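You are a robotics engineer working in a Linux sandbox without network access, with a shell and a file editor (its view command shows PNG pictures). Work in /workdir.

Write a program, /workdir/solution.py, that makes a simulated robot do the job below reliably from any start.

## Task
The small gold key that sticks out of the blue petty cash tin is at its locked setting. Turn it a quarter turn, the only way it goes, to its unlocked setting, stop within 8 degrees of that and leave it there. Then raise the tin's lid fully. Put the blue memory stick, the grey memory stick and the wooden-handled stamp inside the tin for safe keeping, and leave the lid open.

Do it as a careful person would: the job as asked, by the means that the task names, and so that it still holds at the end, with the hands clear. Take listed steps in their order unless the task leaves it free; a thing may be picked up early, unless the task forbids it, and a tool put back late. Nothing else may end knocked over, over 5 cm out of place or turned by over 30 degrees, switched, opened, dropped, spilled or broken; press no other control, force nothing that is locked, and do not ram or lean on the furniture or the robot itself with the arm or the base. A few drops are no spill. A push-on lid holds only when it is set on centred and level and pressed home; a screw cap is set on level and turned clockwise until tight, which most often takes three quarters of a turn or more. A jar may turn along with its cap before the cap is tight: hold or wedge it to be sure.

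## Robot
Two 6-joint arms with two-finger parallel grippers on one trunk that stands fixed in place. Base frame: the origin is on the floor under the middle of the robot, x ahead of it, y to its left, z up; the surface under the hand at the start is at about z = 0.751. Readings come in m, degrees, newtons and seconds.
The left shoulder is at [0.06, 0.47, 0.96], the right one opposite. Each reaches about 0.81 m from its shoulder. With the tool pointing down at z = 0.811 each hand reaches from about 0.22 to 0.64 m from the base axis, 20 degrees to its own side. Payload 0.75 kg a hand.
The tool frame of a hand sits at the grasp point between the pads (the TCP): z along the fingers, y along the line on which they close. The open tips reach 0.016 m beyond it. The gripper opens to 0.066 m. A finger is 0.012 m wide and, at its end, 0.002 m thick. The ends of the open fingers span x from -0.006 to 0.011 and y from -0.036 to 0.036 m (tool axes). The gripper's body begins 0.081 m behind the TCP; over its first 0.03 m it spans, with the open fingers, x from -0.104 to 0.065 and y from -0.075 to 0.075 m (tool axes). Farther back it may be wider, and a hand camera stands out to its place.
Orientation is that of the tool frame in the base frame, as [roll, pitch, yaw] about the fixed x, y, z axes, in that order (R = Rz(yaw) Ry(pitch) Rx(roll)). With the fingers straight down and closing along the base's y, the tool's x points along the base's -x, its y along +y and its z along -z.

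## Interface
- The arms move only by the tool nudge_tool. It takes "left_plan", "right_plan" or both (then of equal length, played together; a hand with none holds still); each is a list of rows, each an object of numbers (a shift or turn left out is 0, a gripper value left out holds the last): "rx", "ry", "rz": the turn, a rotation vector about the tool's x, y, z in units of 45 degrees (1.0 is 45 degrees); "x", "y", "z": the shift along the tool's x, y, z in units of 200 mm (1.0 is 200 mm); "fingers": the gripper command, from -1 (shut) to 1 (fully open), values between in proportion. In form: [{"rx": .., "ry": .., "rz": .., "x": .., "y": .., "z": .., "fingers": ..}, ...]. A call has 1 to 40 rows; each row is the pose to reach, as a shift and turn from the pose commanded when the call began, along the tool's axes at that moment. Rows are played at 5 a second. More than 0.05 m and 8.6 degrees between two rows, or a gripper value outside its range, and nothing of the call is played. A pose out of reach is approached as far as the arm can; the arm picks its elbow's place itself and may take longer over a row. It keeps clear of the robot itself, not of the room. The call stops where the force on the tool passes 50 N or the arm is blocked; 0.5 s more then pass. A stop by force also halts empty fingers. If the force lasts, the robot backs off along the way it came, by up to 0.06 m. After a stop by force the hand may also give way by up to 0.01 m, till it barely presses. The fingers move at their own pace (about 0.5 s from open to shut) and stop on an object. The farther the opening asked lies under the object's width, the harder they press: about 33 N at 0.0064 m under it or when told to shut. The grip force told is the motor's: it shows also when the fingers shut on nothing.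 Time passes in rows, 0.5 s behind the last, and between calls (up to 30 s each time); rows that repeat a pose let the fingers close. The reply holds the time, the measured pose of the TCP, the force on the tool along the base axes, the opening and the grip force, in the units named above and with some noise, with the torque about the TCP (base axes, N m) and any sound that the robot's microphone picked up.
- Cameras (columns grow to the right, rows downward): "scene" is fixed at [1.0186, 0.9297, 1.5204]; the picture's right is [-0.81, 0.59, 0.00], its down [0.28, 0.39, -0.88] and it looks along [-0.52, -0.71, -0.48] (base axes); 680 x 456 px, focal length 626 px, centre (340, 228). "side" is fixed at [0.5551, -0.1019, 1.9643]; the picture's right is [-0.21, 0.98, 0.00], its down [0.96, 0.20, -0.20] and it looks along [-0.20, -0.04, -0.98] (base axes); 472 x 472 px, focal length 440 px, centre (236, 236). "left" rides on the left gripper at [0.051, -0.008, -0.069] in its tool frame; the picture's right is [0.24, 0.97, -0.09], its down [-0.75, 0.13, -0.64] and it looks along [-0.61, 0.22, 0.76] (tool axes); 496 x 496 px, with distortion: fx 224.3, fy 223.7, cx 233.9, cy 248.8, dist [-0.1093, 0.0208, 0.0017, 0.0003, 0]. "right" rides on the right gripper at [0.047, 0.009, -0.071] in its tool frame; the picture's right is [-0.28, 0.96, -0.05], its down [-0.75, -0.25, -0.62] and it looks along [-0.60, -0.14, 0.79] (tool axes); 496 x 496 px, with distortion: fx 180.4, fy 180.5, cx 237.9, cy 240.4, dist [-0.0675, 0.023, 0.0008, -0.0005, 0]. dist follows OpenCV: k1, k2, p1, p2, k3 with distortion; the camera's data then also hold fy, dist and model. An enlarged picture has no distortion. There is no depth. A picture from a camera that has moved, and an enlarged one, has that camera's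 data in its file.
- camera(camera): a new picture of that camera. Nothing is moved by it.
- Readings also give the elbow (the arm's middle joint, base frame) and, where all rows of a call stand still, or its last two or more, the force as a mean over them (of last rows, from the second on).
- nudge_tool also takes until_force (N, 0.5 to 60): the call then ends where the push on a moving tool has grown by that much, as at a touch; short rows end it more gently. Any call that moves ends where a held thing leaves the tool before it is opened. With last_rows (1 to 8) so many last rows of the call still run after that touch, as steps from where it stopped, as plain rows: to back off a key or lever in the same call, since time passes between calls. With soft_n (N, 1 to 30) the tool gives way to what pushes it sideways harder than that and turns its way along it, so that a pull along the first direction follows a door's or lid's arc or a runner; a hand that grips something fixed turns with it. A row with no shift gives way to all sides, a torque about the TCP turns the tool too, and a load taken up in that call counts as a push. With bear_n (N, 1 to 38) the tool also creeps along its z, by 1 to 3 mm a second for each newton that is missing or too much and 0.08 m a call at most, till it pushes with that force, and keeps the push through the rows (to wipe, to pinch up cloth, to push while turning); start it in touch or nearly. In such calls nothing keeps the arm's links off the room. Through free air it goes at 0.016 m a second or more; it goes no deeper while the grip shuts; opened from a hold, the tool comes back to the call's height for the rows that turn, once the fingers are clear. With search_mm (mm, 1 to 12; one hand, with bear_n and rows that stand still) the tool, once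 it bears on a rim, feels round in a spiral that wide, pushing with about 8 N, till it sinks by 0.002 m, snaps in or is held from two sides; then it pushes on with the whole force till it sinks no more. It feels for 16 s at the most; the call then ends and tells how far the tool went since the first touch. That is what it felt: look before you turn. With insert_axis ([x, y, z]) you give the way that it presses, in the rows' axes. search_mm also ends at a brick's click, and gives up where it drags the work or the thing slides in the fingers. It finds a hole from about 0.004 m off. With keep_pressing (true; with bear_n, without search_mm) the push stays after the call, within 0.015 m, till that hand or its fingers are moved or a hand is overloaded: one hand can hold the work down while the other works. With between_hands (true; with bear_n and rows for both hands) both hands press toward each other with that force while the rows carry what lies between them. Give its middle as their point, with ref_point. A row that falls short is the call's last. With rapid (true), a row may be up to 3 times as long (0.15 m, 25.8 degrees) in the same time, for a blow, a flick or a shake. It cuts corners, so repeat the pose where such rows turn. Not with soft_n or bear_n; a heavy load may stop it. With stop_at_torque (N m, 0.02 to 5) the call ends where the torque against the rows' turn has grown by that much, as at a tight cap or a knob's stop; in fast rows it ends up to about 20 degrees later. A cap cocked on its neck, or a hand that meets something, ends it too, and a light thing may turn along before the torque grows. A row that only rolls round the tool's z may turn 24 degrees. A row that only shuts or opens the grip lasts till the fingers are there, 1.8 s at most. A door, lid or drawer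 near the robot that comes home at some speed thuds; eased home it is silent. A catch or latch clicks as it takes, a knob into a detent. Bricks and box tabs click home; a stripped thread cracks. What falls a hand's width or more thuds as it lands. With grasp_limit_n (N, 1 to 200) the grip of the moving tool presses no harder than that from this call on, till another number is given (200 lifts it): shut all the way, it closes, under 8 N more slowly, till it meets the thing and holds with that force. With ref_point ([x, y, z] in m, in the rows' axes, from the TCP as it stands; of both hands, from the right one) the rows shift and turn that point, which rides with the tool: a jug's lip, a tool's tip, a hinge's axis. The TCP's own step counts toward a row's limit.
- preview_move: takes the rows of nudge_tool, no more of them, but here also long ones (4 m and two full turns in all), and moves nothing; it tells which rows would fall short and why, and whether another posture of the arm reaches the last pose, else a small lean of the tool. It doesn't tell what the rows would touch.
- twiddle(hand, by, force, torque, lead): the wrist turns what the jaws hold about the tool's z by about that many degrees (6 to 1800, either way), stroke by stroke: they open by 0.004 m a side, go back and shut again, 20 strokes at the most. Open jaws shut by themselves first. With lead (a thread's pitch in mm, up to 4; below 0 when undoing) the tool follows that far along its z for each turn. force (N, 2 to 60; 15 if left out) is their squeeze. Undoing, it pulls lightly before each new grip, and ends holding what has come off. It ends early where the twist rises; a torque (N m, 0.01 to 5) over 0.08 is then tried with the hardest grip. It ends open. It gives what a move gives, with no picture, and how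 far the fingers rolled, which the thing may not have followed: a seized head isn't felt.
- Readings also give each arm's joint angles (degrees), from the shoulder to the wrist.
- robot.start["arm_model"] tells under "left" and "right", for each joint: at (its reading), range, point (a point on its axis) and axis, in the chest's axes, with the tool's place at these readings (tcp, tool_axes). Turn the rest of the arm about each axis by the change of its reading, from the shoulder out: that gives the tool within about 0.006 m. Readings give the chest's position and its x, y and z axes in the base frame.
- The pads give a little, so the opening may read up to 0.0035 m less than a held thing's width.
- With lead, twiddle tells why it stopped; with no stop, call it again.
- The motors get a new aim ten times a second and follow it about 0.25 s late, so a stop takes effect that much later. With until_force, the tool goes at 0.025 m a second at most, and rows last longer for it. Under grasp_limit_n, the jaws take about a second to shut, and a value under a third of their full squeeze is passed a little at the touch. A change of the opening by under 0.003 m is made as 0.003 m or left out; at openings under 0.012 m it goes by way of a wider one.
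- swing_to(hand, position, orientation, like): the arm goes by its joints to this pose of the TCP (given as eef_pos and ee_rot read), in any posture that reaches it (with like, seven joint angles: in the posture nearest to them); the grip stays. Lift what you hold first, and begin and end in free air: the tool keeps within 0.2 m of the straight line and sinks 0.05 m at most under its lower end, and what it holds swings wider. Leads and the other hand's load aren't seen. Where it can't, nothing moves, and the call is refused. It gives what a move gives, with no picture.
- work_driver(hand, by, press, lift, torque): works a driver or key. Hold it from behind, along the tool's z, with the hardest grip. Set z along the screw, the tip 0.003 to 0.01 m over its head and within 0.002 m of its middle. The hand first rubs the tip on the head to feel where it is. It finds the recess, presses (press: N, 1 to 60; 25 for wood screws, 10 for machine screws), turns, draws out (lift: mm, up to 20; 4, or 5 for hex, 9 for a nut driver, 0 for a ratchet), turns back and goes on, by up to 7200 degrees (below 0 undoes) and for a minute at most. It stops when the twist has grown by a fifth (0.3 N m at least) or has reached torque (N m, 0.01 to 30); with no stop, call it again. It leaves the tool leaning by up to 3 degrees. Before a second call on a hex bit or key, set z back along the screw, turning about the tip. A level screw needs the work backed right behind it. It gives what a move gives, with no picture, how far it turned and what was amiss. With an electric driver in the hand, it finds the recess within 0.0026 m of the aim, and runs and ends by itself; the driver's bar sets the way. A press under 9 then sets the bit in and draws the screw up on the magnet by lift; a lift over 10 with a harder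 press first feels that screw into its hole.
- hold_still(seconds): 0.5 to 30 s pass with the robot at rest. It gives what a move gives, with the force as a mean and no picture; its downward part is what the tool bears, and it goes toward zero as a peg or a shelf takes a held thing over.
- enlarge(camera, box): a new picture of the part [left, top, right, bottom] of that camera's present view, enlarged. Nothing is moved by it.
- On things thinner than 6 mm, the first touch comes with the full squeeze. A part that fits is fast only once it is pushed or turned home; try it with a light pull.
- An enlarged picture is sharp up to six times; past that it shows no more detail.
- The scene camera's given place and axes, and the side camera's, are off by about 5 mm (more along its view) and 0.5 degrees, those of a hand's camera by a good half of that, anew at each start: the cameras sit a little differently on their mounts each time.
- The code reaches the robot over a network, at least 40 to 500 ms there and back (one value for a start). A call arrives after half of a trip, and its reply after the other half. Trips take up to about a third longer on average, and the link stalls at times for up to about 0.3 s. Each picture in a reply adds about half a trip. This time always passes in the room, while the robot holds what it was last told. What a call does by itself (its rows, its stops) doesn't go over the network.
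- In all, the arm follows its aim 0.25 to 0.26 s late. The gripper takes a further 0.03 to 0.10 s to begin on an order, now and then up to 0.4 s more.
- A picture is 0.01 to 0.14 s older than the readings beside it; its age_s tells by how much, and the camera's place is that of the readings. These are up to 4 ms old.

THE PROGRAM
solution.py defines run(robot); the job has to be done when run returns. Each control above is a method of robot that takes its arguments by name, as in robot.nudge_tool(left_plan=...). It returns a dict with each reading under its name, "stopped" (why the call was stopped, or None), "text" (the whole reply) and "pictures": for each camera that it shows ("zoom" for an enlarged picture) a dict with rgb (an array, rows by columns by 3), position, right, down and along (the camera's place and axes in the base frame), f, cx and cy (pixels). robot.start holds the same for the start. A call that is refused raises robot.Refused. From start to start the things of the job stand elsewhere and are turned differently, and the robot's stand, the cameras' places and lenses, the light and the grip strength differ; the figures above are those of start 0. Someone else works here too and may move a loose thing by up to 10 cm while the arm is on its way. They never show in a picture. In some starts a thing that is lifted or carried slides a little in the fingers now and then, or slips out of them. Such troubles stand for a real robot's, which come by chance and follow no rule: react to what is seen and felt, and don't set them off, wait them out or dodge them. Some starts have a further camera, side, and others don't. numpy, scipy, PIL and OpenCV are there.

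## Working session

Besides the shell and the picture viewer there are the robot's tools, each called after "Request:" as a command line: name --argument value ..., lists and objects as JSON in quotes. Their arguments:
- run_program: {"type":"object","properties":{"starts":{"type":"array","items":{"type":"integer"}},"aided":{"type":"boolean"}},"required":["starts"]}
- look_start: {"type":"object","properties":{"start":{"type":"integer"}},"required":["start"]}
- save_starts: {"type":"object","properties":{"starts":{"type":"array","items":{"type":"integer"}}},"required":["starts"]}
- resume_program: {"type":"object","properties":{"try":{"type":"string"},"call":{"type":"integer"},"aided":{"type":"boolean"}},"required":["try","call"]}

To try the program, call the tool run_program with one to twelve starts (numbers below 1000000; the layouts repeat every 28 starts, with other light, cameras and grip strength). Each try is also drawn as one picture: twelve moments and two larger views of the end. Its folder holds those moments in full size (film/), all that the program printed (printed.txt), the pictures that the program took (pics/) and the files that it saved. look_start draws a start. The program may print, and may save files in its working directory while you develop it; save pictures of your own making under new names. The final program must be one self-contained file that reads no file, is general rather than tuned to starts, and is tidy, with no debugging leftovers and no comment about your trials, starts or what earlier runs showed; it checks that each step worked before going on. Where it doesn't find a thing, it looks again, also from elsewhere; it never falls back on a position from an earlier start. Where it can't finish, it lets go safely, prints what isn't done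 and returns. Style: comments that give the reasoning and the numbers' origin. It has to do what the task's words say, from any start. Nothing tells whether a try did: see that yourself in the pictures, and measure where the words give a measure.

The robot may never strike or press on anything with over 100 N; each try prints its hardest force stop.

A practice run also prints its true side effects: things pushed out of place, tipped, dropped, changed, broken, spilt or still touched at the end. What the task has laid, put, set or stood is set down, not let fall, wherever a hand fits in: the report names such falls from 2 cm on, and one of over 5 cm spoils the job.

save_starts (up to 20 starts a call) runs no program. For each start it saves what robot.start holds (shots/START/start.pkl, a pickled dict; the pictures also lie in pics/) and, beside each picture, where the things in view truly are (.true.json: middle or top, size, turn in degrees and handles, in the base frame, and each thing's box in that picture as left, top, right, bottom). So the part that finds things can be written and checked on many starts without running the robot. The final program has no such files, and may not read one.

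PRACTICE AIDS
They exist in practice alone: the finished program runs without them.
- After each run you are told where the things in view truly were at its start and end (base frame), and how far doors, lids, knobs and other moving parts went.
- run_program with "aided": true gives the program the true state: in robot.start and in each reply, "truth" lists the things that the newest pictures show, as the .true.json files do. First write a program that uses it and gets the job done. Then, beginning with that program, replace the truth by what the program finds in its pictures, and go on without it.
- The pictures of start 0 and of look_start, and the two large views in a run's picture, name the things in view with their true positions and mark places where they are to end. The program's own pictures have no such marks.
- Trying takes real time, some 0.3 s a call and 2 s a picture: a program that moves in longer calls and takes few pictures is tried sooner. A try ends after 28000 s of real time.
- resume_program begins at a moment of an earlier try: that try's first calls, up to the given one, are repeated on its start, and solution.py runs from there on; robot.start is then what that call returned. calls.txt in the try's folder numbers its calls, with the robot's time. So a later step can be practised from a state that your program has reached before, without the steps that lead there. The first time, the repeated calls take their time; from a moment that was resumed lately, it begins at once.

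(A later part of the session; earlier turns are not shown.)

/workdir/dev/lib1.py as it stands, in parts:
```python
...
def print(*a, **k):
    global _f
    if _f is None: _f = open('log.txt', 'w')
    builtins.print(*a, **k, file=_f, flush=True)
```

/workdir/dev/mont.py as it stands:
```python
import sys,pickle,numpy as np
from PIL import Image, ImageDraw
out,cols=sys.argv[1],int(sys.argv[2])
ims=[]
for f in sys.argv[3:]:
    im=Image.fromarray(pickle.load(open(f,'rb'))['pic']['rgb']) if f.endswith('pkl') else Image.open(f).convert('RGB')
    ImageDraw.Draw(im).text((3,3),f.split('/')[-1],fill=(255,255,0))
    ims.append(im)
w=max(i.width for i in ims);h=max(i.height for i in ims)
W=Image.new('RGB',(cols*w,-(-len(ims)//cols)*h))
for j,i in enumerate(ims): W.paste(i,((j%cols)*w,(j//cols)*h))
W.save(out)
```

View /workdir/dev/m1.png

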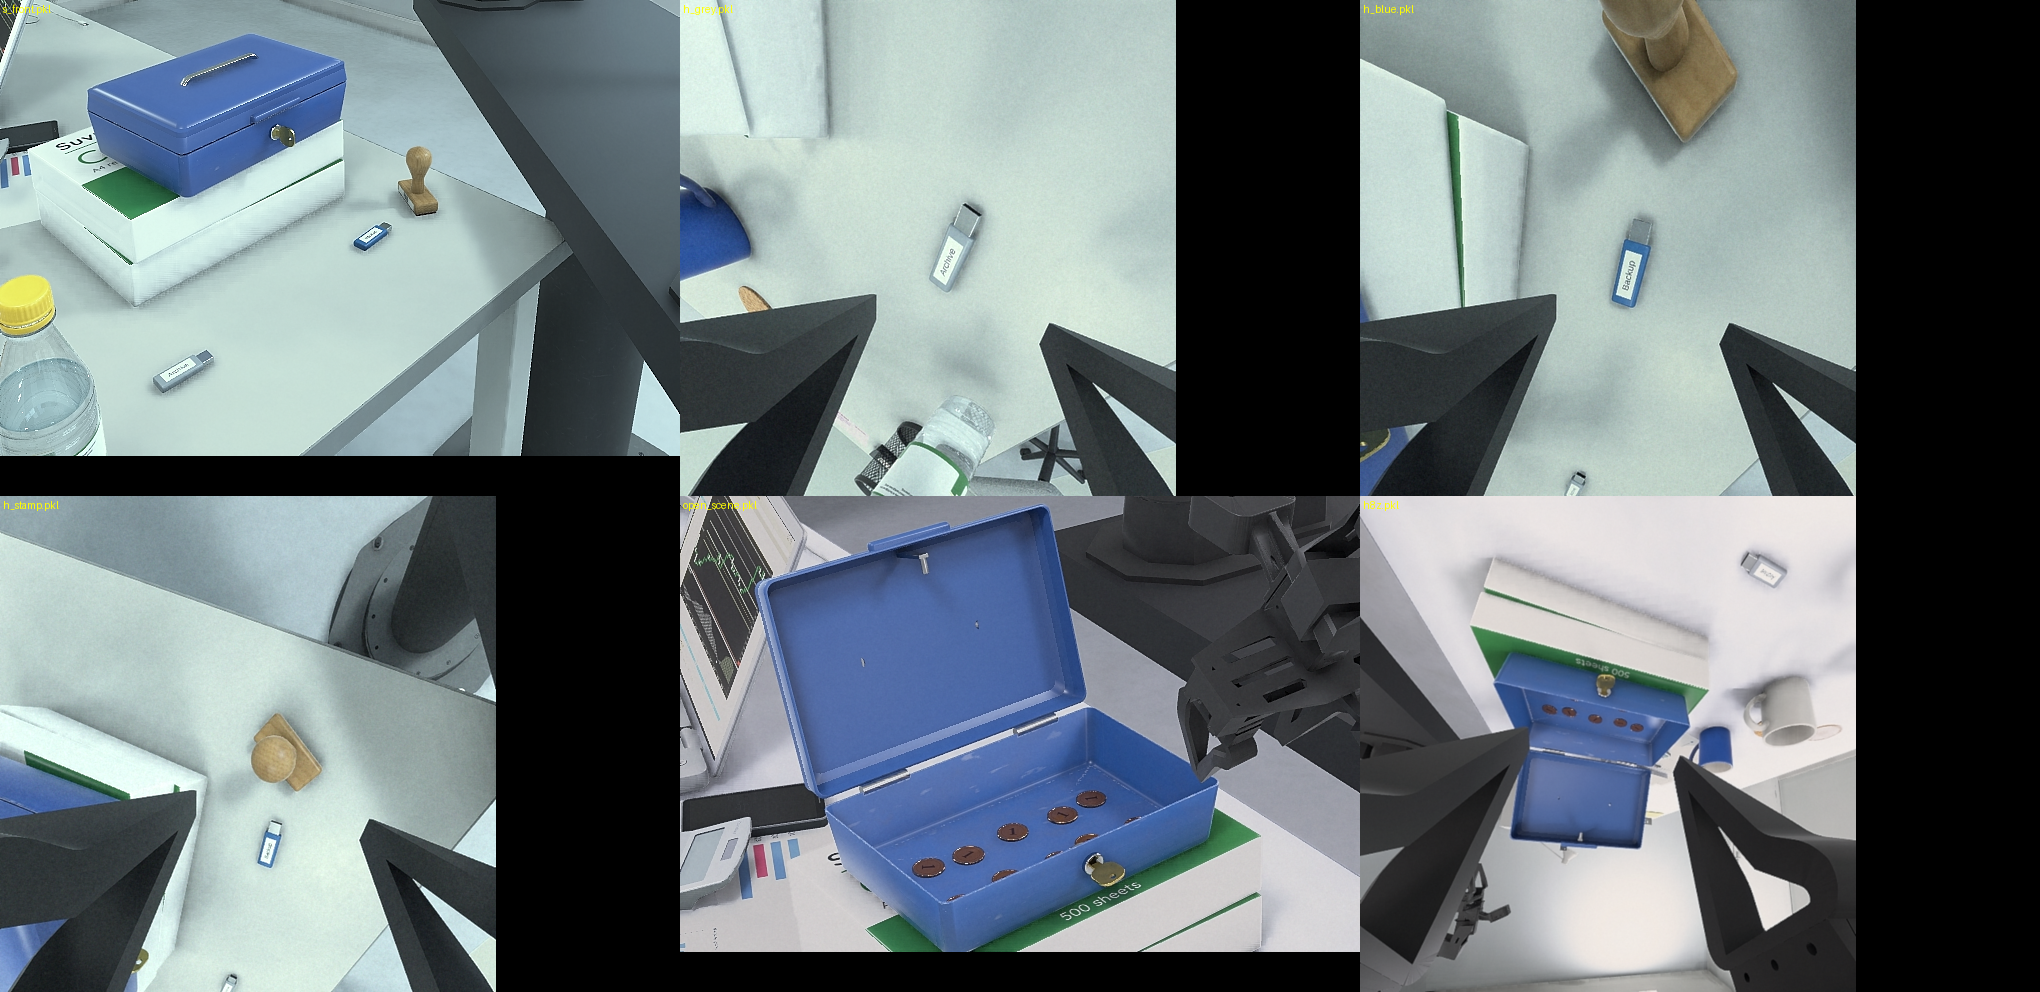

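```bash
mkdir -p /workdir/src; cd /workdir; cat > src/10_base.py <<'EOF'
"""Unlock the petty cash tin, raise its lid and put two memory sticks and a stamp into it.

Lengths are in metres and angles in degrees. The sizes of the things and of the fingers are
measured ones; where anything stands is found anew from the pictures.
"""
import warnings

import cv2
import numpy as np
from scipy import ndimage
from scipy.optimize import least_squares, minimize
from scipy.spatial.transform import Rotation

UP = np.array([0.0, 0.0, 1.0])


class Failure(Exception):
    """A step could not be done."""


# ---------------------------------------------------------------- geometry

def unit(v):
    v = np.asarray(v, float)
    return v / np.linalg.norm(v)


def turn(vector):
    """The rotation matrix of a rotation vector."""
    return cv2.Rodrigues(np.radians(np.asarray(vector, float)))[0]


def rot(axis, angle):
    return turn(unit(axis) * angle)


def rotvec(R):
    return np.degrees(cv2.Rodrigues(np.ascontiguousarray(R))[0].ravel())


def frame(z, x):
    """Axes with the given z, and x as near to the given one as it can be."""
    z = unit(z)
    x = unit(np.asarray(x, float) - z * np.dot(x, z))
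    return np.column_stack([x, np.cross(z, x), z])


def heading(v):
    return np.degrees(np.arctan2(v[1], v[0]))


def wrap(angle, period=360.0):
    return (angle + period / 2) % period - period / 2


def box_corners(low, high):
    return np.array([[x, y, z] for x in (low[0], high[0]) for y in (low[1], high[1])
                     for z in (low[2], high[2])], float)


class Pose:
    """A place and axes; calling it takes points from its own axes to the outer ones."""

    def __init__(self, p, R):
        self.p, self.R = np.array(p, float), np.array(R, float)

    def __call__(self, points):
        return np.asarray(points, float) @ self.R.T + self.p

    def __mul__(self, other):
        return Pose(self(other.p), self.R @ other.R)

    def inverse(self):
        return Pose(-self.R.T @ self.p, self.R.T)

    def local(self, points):
        return (np.asarray(points, float) - self.p) @ self.R

    def shifted(self, by):
        return Pose(self.p + by, self.R)

    def toward(self, other, part):
        return Pose(self.p + (other.p - self.p) * part,
                    turn(rotvec(other.R @ self.R.T) * part) @ self.R)

    def gap(self, other):
        """Distance and angle to another pose."""
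        return np.linalg.norm(other.p - self.p), np.linalg.norm(rotvec(other.R @ self.R.T))


def level_pose(p, yaw):
    return Pose(p, rot(UP, yaw))


EOF
cat > src/20_view.py <<'EOF'
# ---------------------------------------------------------------- pictures

class View:
    """An undistorted picture with the pose of its camera (axes: right, down, along)."""

    def __init__(self, picture):
        self.rgb = np.asarray(picture["rgb"], np.float32)
        self.height, self.width = self.rgb.shape[:2]
        self.f, self.centre = picture["f"], np.array([picture["cx"], picture["cy"]]) - 0.5
        u, _, vt = np.linalg.svd(np.column_stack([picture[k] for k in ("right", "down", "along")]))
        self.pose = Pose(picture["position"], u @ vt)
        self.hidden = np.zeros((self.height, self.width), bool)
        # Desk, paper and walls are grey or white, so the commonest hue among the bright,
        # pale pixels is the camera's colour cast.
        few = self.rgb[::4, ::4].reshape(-1, 3) + 1
        pale = few[(few.max(1) < 1.5 * few.min(1)) & (few.mean(1) > 70) & (few.max(1) < 252)]
        if len(pale) > 200:
            self.rgb /= np.median(pale / pale.mean(1, keepdims=True), axis=0)
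        self.grey = self.rgb.mean(2)
        r, g, b = np.moveaxis(cv2.GaussianBlur(self.rgb, (0, 0), 0.8), 2, 0)
        # Ratios don't change with the light; the 20 keeps the grain of dark parts out.
        self.blue = (b - np.maximum(r, g)) / (b + 20)
        self.warm = (r - b) / (r + 20)

    def project(self, points):
        local = self.pose.local(points)
        return local[..., :2] / np.maximum(local[..., 2:], 0.005) * self.f + self.centre

    def ray(self, pixels):
        flat = (np.asarray(pixels, float) - self.centre) / self.f
        return np.concatenate([flat, np.ones(flat.shape[:-1] + (1,))], -1) @ self.pose.R.T

    def on_level(self, pixels, z):
        """Where the rays of these pixels meet the level plane at height z."""
        ray = self.ray(pixels)
        return self.pose.p + ray * (z - self.pose.p[2]) / np.minimum(ray[..., 2:], -1e-3)

    def scale(self, point):
        """Pixels per metre at a point."""
        return self.f / max(self.pose.local(point)[2], 0.005)

    def shows(self, pixels, margin=1):
        x, y = pixels[..., 0], pixels[..., 1]
        inside = (x >= margin) & (y >= margin) & (x < self.width - margin) & (y < self.height - margin)
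        return inside & ~self.hidden[np.clip(y, 0, self.height - 1).astype(int),
                                     np.clip(x, 0, self.width - 1).astype(int)]

    def cover(self, *solids):
        """The mask of convex solids, each given by its corners."""
        mask = np.zeros((self.height, self.width), np.uint8)
        for corners in solids:
            hull = cv2.convexHull(np.clip(self.project(corners), -1e4, 1e4).astype(np.float32))
            cv2.fillConvexPoly(mask, np.round(hull * 8).astype(np.int32), 1, shift=3)
        return mask > 0


def sample(image, pixels):
    return ndimage.map_coordinates(image, [pixels[..., 1], pixels[..., 0]], order=1, mode="nearest")


def grow(mask, by):
    """A mask widened (or, below zero, narrowed) by so many pixels."""
    size = 2 * int(round(abs(by))) + 1
    disc = cv2.getStructuringElement(cv2.MORPH_ELLIPSE, (size, size))
    return (cv2.dilate if by > 0 else cv2.erode)(mask.astype(np.uint8), disc) > 0


def blobs(mask, least):
    """The connected parts of a mask that have at least so many pixels, largest first."""
    count, labels, stats, _ = cv2.connectedComponentsWithStats(mask.astype(np.uint8))
    order = sorted(range(1, count), key=lambda i: -stats[i, cv2.CC_STAT_AREA])
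    return [labels == i for i in order if stats[i, cv2.CC_STAT_AREA] >= least]


def pixels_of(mask):
    return np.argwhere(mask)[:, ::-1].astype(float)


def outline(view, pose, corners, spacing):
    """Points of a convex solid (in its own axes) along its outline, and the outward normals."""
    pixels = view.project(pose(corners))
    order = cv2.convexHull(pixels.astype(np.float32), returnPoints=False).ravel()
    order = np.append(order, order[0])
    sides = np.diff(pixels[order], axis=0)
    lengths = np.linalg.norm(sides, axis=1) + 1e-9
    run = np.append(0, np.cumsum(lengths))
    at = np.linspace(0, run[-1], int(np.clip(run[-1] / spacing, 24, 500)), endpoint=False)
    i = np.searchsorted(run, at, side="right") - 1
    part = ((at - run[i]) / lengths[i])[:, None]
    normals = sides[i] @ [[0, -1], [1, 0]] / lengths[i, None]
    normals *= np.sign(np.sum(normals * (pixels[order[i]] - pixels.mean(0)), axis=1))[:, None]
    return corners[order[i]] * (1 - part) + corners[order[i + 1]] * part, normals


EOF
python3 - <<'EOF'
import pickle,glob,json
for f in sorted(glob.glob('/workdir/runs/009_*/s_front.pkl')):
    d=pickle.load(open(f,'rb')); T=d['truth']
    print(f[-22:], [(T[k]['size']) for k in ('petty cash tin','paid stamp','archive memory stick','backup memory stick','petty cash key') if k in T], T['petty cash tin']['yaw'], T['petty cash tin lid']['axis'])
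print({k:v for k,v in d['pic'].items() if k!='rgb'})
EOF
```

```text
09_start32/s_front.pkl [[0.25, 0.168, 0.053], [0.062, 0.032, 0.078], [0.018, 0.008, 0.054], [0.018, 0.008, 0.054], [0.002, 0.022, 0.042]] -136.0 [0.72, 0.69, 0.0]
09_start33/s_front.pkl [[0.25, 0.168, 0.053], [0.062, 0.032, 0.078], [0.018, 0.008, 0.054], [0.018, 0.008, 0.054], [0.002, 0.022, 0.042]] 175.0 [1.0, -0.09, 0.0]
09_start35/s_front.pkl [[0.25, 0.168, 0.053], [0.062, 0.032, 0.078], [0.018, 0.008, 0.054], [0.018, 0.008, 0.054], [0.002, 0.022, 0.042]] 177.0 [1.0, -0.05, 0.0]
09_start40/s_front.pkl [[0.25, 0.168, 0.053], [0.062, 0.032, 0.078], [0.018, 0.008, 0.054], [0.018, 0.008, 0.054], [0.002, 0.022, 0.042]] -136.0 [0.72, 0.7, 0.0]
09_start41/s_front.pkl [[0.25, 0.168, 0.053], [0.062, 0.032, 0.078], [0.018, 0.008, 0.054], [0.018, 0.008, 0.054], [0.002, 0.022, 0.042]] 176.0 [1.0, -0.07, 0.0]
09_start43/s_front.pkl [[0.25, 0.168, 0.053], [0.062, 0.032, 0.078], [0.018, 0.008, 0.054], [0.018, 0.008, 0.054], [0.002, 0.022, 0.042]] -179.0 [1.0, 0.03, 0.0]
09_start45/s_front.pkl [[0.25, 0.168, 0.053], [0.062, 0.032, 0.078], [0.018, 0.008, 0.054], [0.018, 0.008, 0.054], [0.002, 0.022, 0.042]] -171.0 [0.99, 0.16, 0.0]
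09_start46/s_front.pkl [[0.25, 0.168, 0.053], [0.062, 0.032, 0.078], [0.018, 0.008, 0.054], [0.018, 0.008, 0.054], [0.002, 0.022, 0.042]] 176.0 [1.0, -0.07, 0.0]
09_start48/s_front.pkl [[0.25, 0.168, 0.053], [0.062, 0.032, 0.078], [0.018, 0.008, 0.054], [0.018, 0.008, 0.054], [0.002, 0.022, 0.042]] -179.0 [1.0, 0.02, 0.0]
09_start51/s_front.pkl [[0.25, 0.168, 0.053], [0.062, 0.032, 0.078], [0.018, 0.008, 0.054], [0.018, 0.008, 0.054], [0.002, 0.022, 0.042]] -174.0 [0.99, 0.1, 0.0]
09_start54/s_front.pkl [[0.25, 0.168, 0.053], [0.062, 0.032, 0.078], [0.018, 0.008, 0.054], [0.018, 0.008, 0.054], [0.002, 0.022, 0.042]] 178.0 [1.0, -0.03, 0.0]
09_start55/s_front.pkl [[0.25, 0.168, 0.053], [0.062, 0.032, 0.078], [0.018, 0.008, 0.054], [0.018, 0.008, 0.054], [0.002, 0.022, 0.042]] 180.0 [1.0, 0.0, 0.0]
{'position': array([1.3378, 0.9357, 1.3402]), 'right': array([-0.7059,  0.7083,  0.    ]), 'down': array([ 0.143 ,  0.1426, -0.9794]), 'along': array([-0.6937, -0.6914, -0.202 ]), 'f': 1552.4, 'cx': 682.0, 'cy': 0.0, 'age_s': 0.084}
```

Request:
save_starts --starts '[1000,1001,1002,1003,1004,1005,1006,1007,1008,1009,1010,1011,1012,1013]'

```text
shots/1000: start.pkl, pics/000_scene.true.json, pics/000_right.true.json, pics/000_left.true.json, pics/000_side.true.json
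shots/1001: start.pkl, pics/000_scene.true.json, pics/000_right.true.json, pics/000_left.true.json, pics/000_side.true.json
shots/1002: start.pkl, pics/000_scene.true.json, pics/000_right.true.json, pics/000_left.true.json, pics/000_side.true.json
shots/1003: start.pkl, pics/000_scene.true.json, pics/000_right.true.json, pics/000_left.true.json, pics/000_side.true.json
shots/1004: start.pkl, pics/000_scene.true.json, pics/000_right.true.json, pics/000_left.true.json, pics/000_side.true.json
shots/1005: start.pkl, pics/000_scene.true.json, pics/000_right.true.json, pics/000_left.true.json, pics/000_side.true.json
shots/1006: start.pkl, pics/000_scene.true.json, pics/000_right.true.json, pics/000_left.true.json, pics/000_side.true.json
shots/1007: start.pkl, pics/000_scene.true.json, pics/000_right.true.json, pics/000_left.true.json, pics/000_side.true.json
shots/1008: start.pkl, pics/000_scene.true.json, pics/000_right.true.json, pics/000_left.true.json, pics/000_side.true.json
shots/1009: start.pkl, pics/000_scene.true.json, pics/000_right.true.json, pics/000_left.true.json, pics/000_side.true.json
shots/1010: start.pkl, pics/000_scene.true.json, pics/000_right.true.json, pics/000_left.true.json, pics/000_side.true.json
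shots/1011: start.pkl, pics/000_scene.true.json, pics/000_right.true.json, pics/000_left.true.json, pics/000_side.true.json
shots/1012: start.pkl, pics/000_scene.true.json, pics/000_right.true.json, pics/000_left.true.json, pics/000_side.true.json
shots/1013: start.pkl, pics/000_scene.true.json, pics/000_right.true.json, pics/000_left.true.json, pics/000_side.true.json
```

```bash
cd /workdir; ls src; python3 - <<'EOF'
import json,glob,pickle
for s in list(range(1000,1014)):
    T={}
    for f in glob.glob(f'shots/{s}/pics/*.true.json'):
        for t in json.load(open(f))['things']: T[t['name']]=t
    T0={}
    for f in glob.glob(f'shots/{s%28}/pics/*.true.json'):
        for t in json.load(open(f))['things']: T0[t['name']]=t
    st=pickle.load(open(f'shots/{s}/start.pkl','rb'))
    print(s,s%28,T['petty cash tin']['size'],T['paid stamp']['size'],T['petty cash tin']['centre'],T0['petty cash tin']['centre'],T['paid stamp']['centre'],T0['paid stamp']['centre'],list(st['pictures']),st['pictures']['scene']['position'].round(2))
EOF
```

```text
10_base.py
20_view.py
1000 20 [0.25, 0.168, 0.053] [0.062, 0.032, 0.078] [0.532, 0.045, 0.884] [0.532, 0.045, 0.884] [0.329, 0.313, 0.793] [0.329, 0.313, 0.793] ['scene', 'right', 'left', 'side'] [-0.32  0.48  1.2 ]
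1001 21 [0.25, 0.168, 0.053] [0.062, 0.032, 0.078] [0.503, 0.017, 0.875] [0.503, 0.017, 0.875] [0.302, 0.32, 0.784] [0.302, 0.32, 0.784] ['scene', 'right', 'left', 'side'] [0.71 0.8  1.23]
1002 22 [0.25, 0.168, 0.053] [0.062, 0.032, 0.078] [0.482, 0.002, 0.877] [0.482, 0.003, 0.877] [0.336, 0.257, 0.786] [0.336, 0.257, 0.786] ['scene', 'right', 'left', 'side'] [0.68 0.72 1.3 ]
1003 23 [0.25, 0.168, 0.053] [0.062, 0.032, 0.078] [0.482, 0.05, 0.886] [0.482, 0.05, 0.886] [0.299, 0.275, 0.794] [0.299, 0.275, 0.794] ['scene', 'right', 'left', 'side'] [0.43 1.13 1.41]
1004 24 [0.25, 0.168, 0.053] [0.062, 0.032, 0.078] [0.492, -0.001, 0.877] [0.492, -0.001, 0.877] [0.295, 0.083, 0.785] [0.295, 0.083, 0.785] ['scene', 'right', 'left', 'side'] [-0.59  0.65  1.37]
1005 25 [0.25, 0.168, 0.053] [0.062, 0.032, 0.078] [0.497, -0.047, 0.877] [0.497, -0.047, 0.877] [0.291, 0.227, 0.785] [0.291, 0.227, 0.785] ['scene', 'right', 'left', 'side'] [0.87 0.61 1.23]
1006 26 [0.25, 0.168, 0.053] [0.062, 0.032, 0.078] [0.511, 0.012, 0.879] [0.511, 0.012, 0.879] [0.294, 0.041, 0.787] [0.294, 0.041, 0.787] ['scene', 'right', 'left', 'side'] [0.67 0.73 1.33]
1007 27 [0.25, 0.168, 0.053] [0.062, 0.032, 0.078] [0.486, -0.615, 0.889] [0.486, -0.615, 0.889] [0.327, -0.388, 0.798] [0.327, -0.388, 0.798] ['scene', 'right', 'left', 'side'] [0.91 0.81 1.29]
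1008 0 [0.25, 0.168, 0.053] [0.062, 0.032, 0.078] [0.535, 0.017, 0.881] [0.535, 0.017, 0.881] [0.303, 0.22, 0.79] [0.303, 0.22, 0.79] ['scene', 'right', 'left', 'side'] [0.62 0.74 1.4 ]
1009 1 [0.25, 0.168, 0.053] [0.062, 0.032, 0.078] [0.516, -0.011, 0.882] [0.516, -0.011, 0.882] [0.331, 0.243, 0.79] [0.331, 0.243, 0.79] ['scene', 'right', 'left', 'side'] [0.93 0.97 1.51]
1010 2 [0.25, 0.168, 0.053] [0.062, 0.032, 0.078] [0.496, 0.005, 0.885] [0.496, 0.005, 0.885] [0.292, 0.097, 0.794] [0.292, 0.097, 0.794] ['scene', 'right', 'left', 'side'] [0.48 0.8  1.27]
1011 3 [0.25, 0.168, 0.053] [0.062, 0.032, 0.078] [0.483, -0.015, 0.875] [0.483, -0.015, 0.875] [0.282, 0.218, 0.783] [0.282, 0.218, 0.783] ['scene', 'right', 'left', 'side'] [0.72 0.74 1.22]
1012 4 [0.25, 0.168, 0.053] [0.062, 0.032, 0.078] [0.543, 0.132, 0.879] [0.543, 0.132, 0.879] [0.313, 0.13, 0.787] [0.313, 0.13, 0.787] ['scene', 'right', 'left', 'side'] [0.27 0.9  1.37]
1013 5 [0.25, 0.168, 0.053] [0.062, 0.032, 0.078] [0.509, 0.076, 0.876] [0.51, 0.076, 0.876] [0.328, 0.358, 0.784] [0.328, 0.358, 0.784] ['scene', 'right', 'left', 'side'] [0.94 0.69 1.2 ]
```

```bash
cd /workdir; python3 dev/mont.py dev/m1.png 2 shots/1000/pics/000_scene.png shots/1004/pics/000_scene.png
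```

```text
(no output)
```

View /workdir/dev/m1.png

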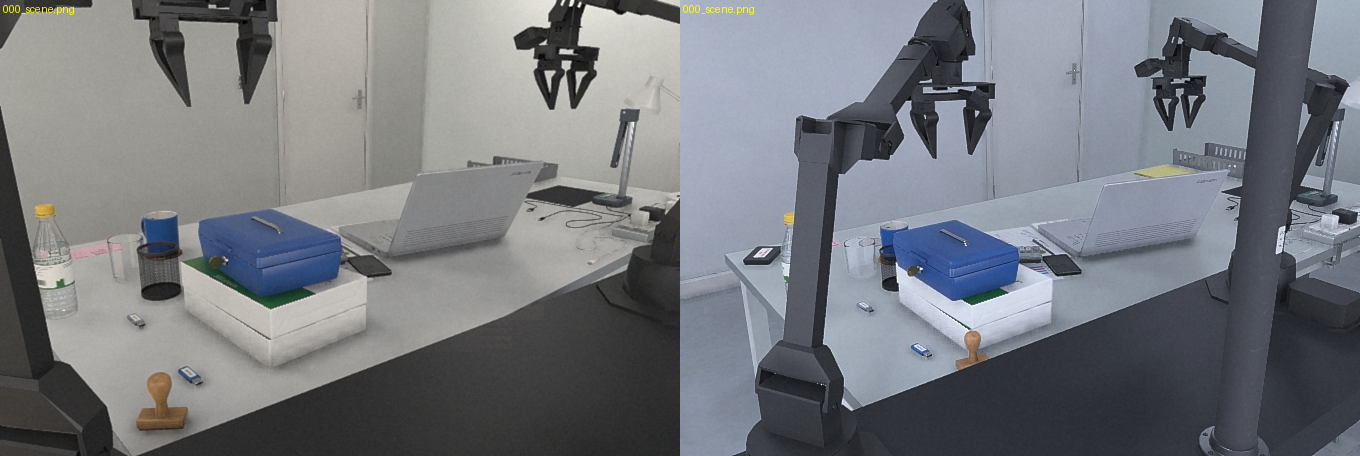

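```bash
cd /workdir
cat > dev/load.py <<'EOF'
import glob,pickle,json,numpy as np,cv2,sys,time
from PIL import Image
np.set_printoptions(precision=4,suppress=True,linewidth=200)
for _f in sorted(glob.glob('/workdir/src/*.py')):
    exec(compile(open(_f).read(),_f,'exec'))
def ld(f): return pickle.load(open(f,'rb'))
def true_tin(T):
    t=T['petty cash tin']; p=np.array(t['centre']); p[2]=t['foot_top_z'][0]
    return level_pose(p,t['yaw']+180)
def shot(s):
    T={}
    for f in glob.glob(f'/workdir/shots/{s}/pics/*.true.json'):
        for t in json.load(open(f))['things']: T[t['name']]=t
    return ld(f'/workdir/shots/{s}/start.pkl'),T
SHOTS=sorted(int(f.split('/')[-1]) for f in glob.glob('/workdir/shots/*'))
def mont(ims,cols,out='/workdir/dev/m1.png',size=None):
    ims=[np.clip(i,0,255).astype(np.uint8) for i in ims]
    ims=[np.dstack([i]*3) if i.ndim==2 else i for i in ims]
    if size: ims=[cv2.resize(i,(size,int(size*i.shape[0]/i.shape[1])),interpolation=cv2.INTER_AREA) for i in ims]
    w=max(i.shape[1] for i in ims);h=max(i.shape[0] for i in ims)
    W=np.zeros((-(-len(ims)//cols)*h,cols*w,3),np.uint8)
    for j,i in enumerate(ims): W[(j//cols)*h:(j//cols)*h+i.shape[0],(j%cols)*w:(j%cols)*w+i.shape[1]]=i
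    Image.fromarray(W).save(out)
def dots(im,px,c,r=1):
    for x,y in np.reshape(px,(-1,2)): cv2.circle(im,(int(round(x)),int(round(y))),r,c,-1)
EOF
cat > dev/fitshape.py <<'EOF'
exec(open('/workdir/dev/load.py').read())
def ring(z,a,b,r):
    t=np.radians([0,22.5,45,67.5,90]); q=np.c_[a-r+r*np.cos(t),b-r+r*np.sin(t)]
    return np.vstack([np.c_[q*[sx,sy],np.full(len(q),z)] for sx in(-1,1) for sy in(-1,1)])
def shape(s):
    a,b=0.125,s[0]; r=s[1]
    return np.vstack([ring(0,a-s[2],b-s[3],r),ring(0.004,a-s[4],b-s[5],r),ring(0.053,a,b,r),ring(s[6],a-s[7],b-s[7],r),ring(s[8],a-s[9],b-s[9],r),ring(s[10],a-s[11],b-s[11],r)])
def edges(v,pose,C,reach):
    P,N=outline(v,pose,C,4); px=v.project(pose(P)); t=np.arange(-reach-3,reach+3.1,0.5)
    L=px[:,None]+N[:,None]*t[None,:,None]
    raw=cv2.GaussianBlur(v.rgb[...,2]-np.maximum(v.rgb[...,0],v.rgb[...,1]),(0,0),0.8)
    B=sample(v.blue,L); S=sample(raw,L)
    drop=S[:,4:-8]-S[:,8:-4]; ok=(B[:,:-12]>0.22)&(B[:,12:]<0.12)&v.shows(L)[:,12:]&v.shows(L)[:,:-12]
    drop=np.where(ok,drop,0); k=drop.argmax(1); good=drop.max(1)>8
    w=np.maximum(drop-0.6*drop.max(1,keepdims=True),0)*(abs(np.arange(drop.shape[1])-k[:,None])<4)
    d=(w*t[6:-6]).sum(1)/(w.sum(1)+1e-9)
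    return P[good],N[good],(px+N*d[:,None])[good]
def moved(p,x): return Pose(p.p+x[:3]*1e-3,turn(x[3:6])@p.R)
if __name__=='__main__':
  s=np.array([0.084,0.008,0.011,0.011,0.008,0.008,0.068,0.002,0.074,0.005,0.077,0.012])
  obs=[]
  for f in sorted(glob.glob('/workdir/runs/009_*/*_tin.pkl')+glob.glob('/workdir/runs/009_*/h_survey.pkl')+glob.glob('/workdir/runs/009_*/h_pre.pkl')):
    d=ld(f); v=View(d['pic']); pose=true_tin(d['truth'])
    if '/h_' in f: v.hidden=grow(grow((v.grey<75)&(v.blue<0.15),-3),7)
    for reach in (40,25,12,6,3):
        P,N,E=edges(v,pose,shape(s),reach)
        r=least_squares(lambda x:np.r_[((v.project(moved(pose,x)(P))-E)*N).sum(1),x[:3]/10,x[3:]],np.zeros(6),loss='cauchy',f_scale=reach/4); pose=moved(pose,r.x)
    obs.append([f,v,pose,true_tin(d['truth'])])
  def hd(v,pose,C,E):
    px=v.project(pose(C)); o=cv2.convexHull(px.astype(np.float32),returnPoints=False).ravel(); H=px[o]; D=np.roll(H,-1,0)-H
    N=D@[[0,-1],[1,0]]/(np.linalg.norm(D,axis=1)[:,None]+1e-9); N*=np.sign((N*(H-H.mean(0))).sum(1))[:,None]
    return (E@N.T-(N*H).sum(1)).max(1)
  for it in range(5):
    Es=[edges(v,p,shape(s),4)[2] for f,v,p,t in obs]
    A=np.eye(12)*0.3;B=np.zeros(12);keep=[];rms=[]
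    for (f,v,p,t),E in zip(obs,Es):
        fn=lambda x:hd(v,moved(p,x[:6]),shape(s+x[6:]*1e-3),E)
        r0=fn(np.zeros(18)); J=np.array([(fn(e*0.02)-r0)/0.02 for e in np.eye(18)]).T; w=1/(1+(r0/0.7)**2)
        H=J.T@(J*w[:,None]);g=J.T@(w*r0); Hi=np.linalg.inv(H[:6,:6]+np.eye(6)*0.01)
        A+=H[6:,6:]-H[6:,:6]@Hi@H[:6,6:];B+=g[6:]-H[6:,:6]@Hi@g[:6];keep.append((Hi,H,g));rms.append(np.median(abs(r0)))
    ds=-np.linalg.solve(A,B); s=s+ds*1e-3
    for o,(Hi,H,g) in zip(obs,keep): o[2]=moved(o[2],-Hi@(g[:6]+H[:6,6:]@ds))
    print(s*1000,np.mean(rms))
  for (f,v,p,t),e in zip(obs,rms): print(f[18:],((p.p-t.p)*1000).round(1),rotvec(p.R@t.R.T).round(1),round(e,2))
EOF
time python3 dev/fitshape.py
```

```text
[83.9895  8.3406  9.5494  9.3174  6.7125  6.9557 70.7068  2.1883 75.2708  4.5546 78.5912 11.6911] 0.22942704574570727
[84.0133  8.1997  8.6661  8.3761  5.8198  6.3741 72.7698  2.3145 76.3346  4.1752 80.0729 12.0967] 0.2208192821850596
[83.9773  7.8738  8.2859  7.9167  5.4693  6.1634 74.0342  2.4068 76.7414  3.9219 80.7032 12.2689] 0.16587373190291485
[83.9823  7.6623  8.0325  7.6057  5.268   6.1976 74.5522  2.4354 76.8238  3.8501 80.8648 12.4083] 0.14421818847756793
[83.9827  7.5658  7.9072  7.4472  5.1776  6.2572 74.7891  2.4429 76.8483  3.8657 80.8831 12.4549] 0.14371671440013978
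start32/h_pre.pkl [-28.6 -15.  -16.3] [ 3.1  1.1 -4. ] 0.15
start32/h_survey.pkl [ 7.6 14.3  0.1] [ 3.8 -2.5  0.1] 0.12
start32/s_tin.pkl [-10.3   6.2   6.7] [-0.1  0.6 -0.8] 0.09
start32/t_tin.pkl [-1.   1.9  0.3] [-0.5  0.8  0.2] 0.24
start33/h_pre.pkl [ 7.2  4.9 13.3] [-1.6 -0.2  1.4] 0.18
start33/h_survey.pkl [-6.3 -8.1 16.9] [-2.9 -0.1  0.1] 0.11
start33/s_tin.pkl [12.1 -4.2  2.6] [ 0.   0.1 -0.4] 0.13
start33/t_tin.pkl [-1.1 -1.9  2.9] [-0.5  0.4  0.1] 0.25
start35/h_pre.pkl [-14.2  -4.4 -15.6] [ 3.1 -1.6 -2.9] 0.16
start35/h_survey.pkl [  6.4   8.4 -14.3] [ 2.2 -2.5 -0.4] 0.11
start35/s_tin.pkl [-6.8  7.1 -0.8] [ 0.3  0.3 -0.2] 0.16
start35/t_tin.pkl [-3.4  1.2  5. ] [0.2 0.9 0.2] 0.13
start40/h_pre.pkl [-28.5 -26.6 -14.7] [ 1.6  2.5 -5.2] 0.15
start40/h_survey.pkl [ -7.2  25.4 -21.3] [4.6 1.  0.2] 0.08
start40/s_tin.pkl [ 8.7 -5.8 12. ] [-0.2 -0.4 -0.1] 0.09
start40/t_tin.pkl [2.8 2.2 1.8] [0.1 0.8 0. ] 0.26
start41/h_pre.pkl [ 1.2  6.3 -7.4] [7.4 1.2 1.2] 0.24
start41/h_survey.pkl [ 8.4 -0.2  4.4] [ 0.1 -0.5  2.5] 0.13
start41/s_tin.pkl [-1.9  4.   2.3] [ 0.2  0.4 -0.3] 0.16
start41/t_tin.pkl [-3.2 -1.9  3. ] [-0.1  0.4 -0.1] 0.16
start43/h_pre.pkl [12.2 -5.4  8.1] [ 0.1 -1.5  1.8] 0.08
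start43/h_survey.pkl [ -5.6 -15.6   3.3] [-0.6 -0.1 -1.1] 0.05
start43/s_tin.pkl [ -9.2 -16.1   2.6] [-0.   0.1  0.8] 0.2
start43/t_tin.pkl [ 3.5 -1.7 -2.4] [0.7 0.1 0.3] 0.23
start45/h_pre.pkl [-11.2   0.2 -12.6] [ 3.6 -1.  -2.1] 0.12
start45/h_survey.pkl [ 0.1  8.1 -5.3] [ 2.7 -1.3 -0.9] 0.09
start45/s_tin.pkl [-0.2  4.2  0.4] [ 0.4  0.4 -0.2] 0.1
start45/t_tin.pkl [-0.9 -3.4 -2. ] [-0.4 -0.3 -0. ] 0.19
start46/h_pre.pkl [8.7 7.2 0.2] [1.4 0.5 2.5] 0.09
start46/h_survey.pkl [12.3  8.1  2.6] [ 1.2 -0.6  2.9] 0.08
start46/s_tin.pkl [-1.   5.9 -8.2] [0.6 0.3 0.2] 0.07
start46/t_tin.pkl [-4.9  7.4  3.8] [ 1.7  0.5 -0.3] 0.12
start48/h_pre.pkl [-16.7  -7.9 -15.8] [ 2.7 -0.   0.5] 0.14
start48/h_survey.pkl [  2.2   5.4 -13.7] [ 3.2 -1.  -0.7] 0.06
start48/s_tin.pkl [ 9.1 -2.8  0.6] [-0.  -0.1  0.5] 0.07
start48/t_tin.pkl [-4.3 -0.6  6.9] [-0.7  1.1  0.2] 0.18
start51/h_pre.pkl [-8.5 -2.9 -1.9] [ 1.2 -0.4 -2.3] 0.16
start51/h_survey.pkl [-8.8  7.4 -6.7] [ 1.8  0.8 -1.7] 0.1
start51/s_tin.pkl [ 1.7 -9.6 -1.9] [-0.2  0.2 -0.1] 0.17
start51/t_tin.pkl [-7.8  0.3  7.8] [ 0.9 -0.  -0.1] 0.18
start54/h_pre.pkl [ 0.8 -2.   8.9] [-0.1 -2.2 -2.2] 0.15
start54/h_survey.pkl [-13.2   0.5   0.5] [ 0.8  0.  -2.1] 0.09
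start54/s_tin.pkl [-8.7  9.   1.2] [ 7.4  2.  -5. ] 0.25
start54/t_tin.pkl [ 4.  -0.1 -2.2] [0.5 0.1 0.2] 0.27
start55/h_pre.pkl [ 0.9 -5.7 -0.9] [1.9 0.6 1.1] 0.2
start55/h_survey.pkl [ 7.8 -1.9 -3.7] [ 1.3 -0.2  0.4] 0.1
start55/s_tin.pkl [-11.4   7.8   2.4] [-0.3 -0.2 -0.5] 0.08
start55/t_tin.pkl [ 1.4 -1.3  0.9] [-1.6  0.3 -0.2] 0.18
real	0m5.766s
user	0m5.209s
sys	0m0.442s
```

```bash
cd /workdir
cat > dev/tips.py <<'EOF'
exec(open('/workdir/dev/load.py').read())
ims=[]
for f in sorted(glob.glob('/workdir/runs/009_*/h_pre.pkl')):
    d=ld(f); v=View(d['pic']); tool=Pose(d['p'],d['R'])
    P=np.array([[x,y,0.016] for y in(-.033,.033) for x in(-.006,.006)])
    px=v.project(tool(P)); c=px.mean(0).astype(int)
    im=cv2.resize(v.rgb[c[1]-50:c[1]+60,c[0]-110:c[0]+110],None,fx=2.5,fy=2.5)
    q=(px-c+[110,50]+.5)*2.5-.5
    dots(im,q[[0,2]],(255,0,0),2);dots(im,q[[1,3]],(0,200,0),2); ims.append(im)
    print(f[18:26],tool.local(v.pose.p),v.f,d['w'])
mont(ims,3)
EOF
python3 dev/tips.py
```

```text
start32/ [ 0.0477 -0.0195 -0.0714] 169.1 0.0659
start33/ [ 0.051  -0.0179 -0.0686] 196.9 0.0661
start35/ [ 0.05   -0.0146 -0.069 ] 169.5 0.066
start40/ [ 0.055  -0.0172 -0.0726] 181.6 0.066
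start41/ [ 0.0491 -0.0197 -0.0732] 177.3 0.0661
start43/ [ 0.0469 -0.008  -0.0691] 210.0 0.066
start45/ [ 0.0545 -0.0119 -0.0711] 218.7 0.066
start46/ [ 0.0482  0.0095 -0.0699] 184.8 0.0659
start48/ [ 0.0541 -0.0113 -0.0694] 180.0 0.0659
start51/ [ 0.0509 -0.0105 -0.0726] 198.6 0.0659
start54/ [ 0.0499 -0.0164 -0.0724] 173.5 0.066
start55/ [ 0.0479  0.015  -0.0727] 213.3 0.066
```

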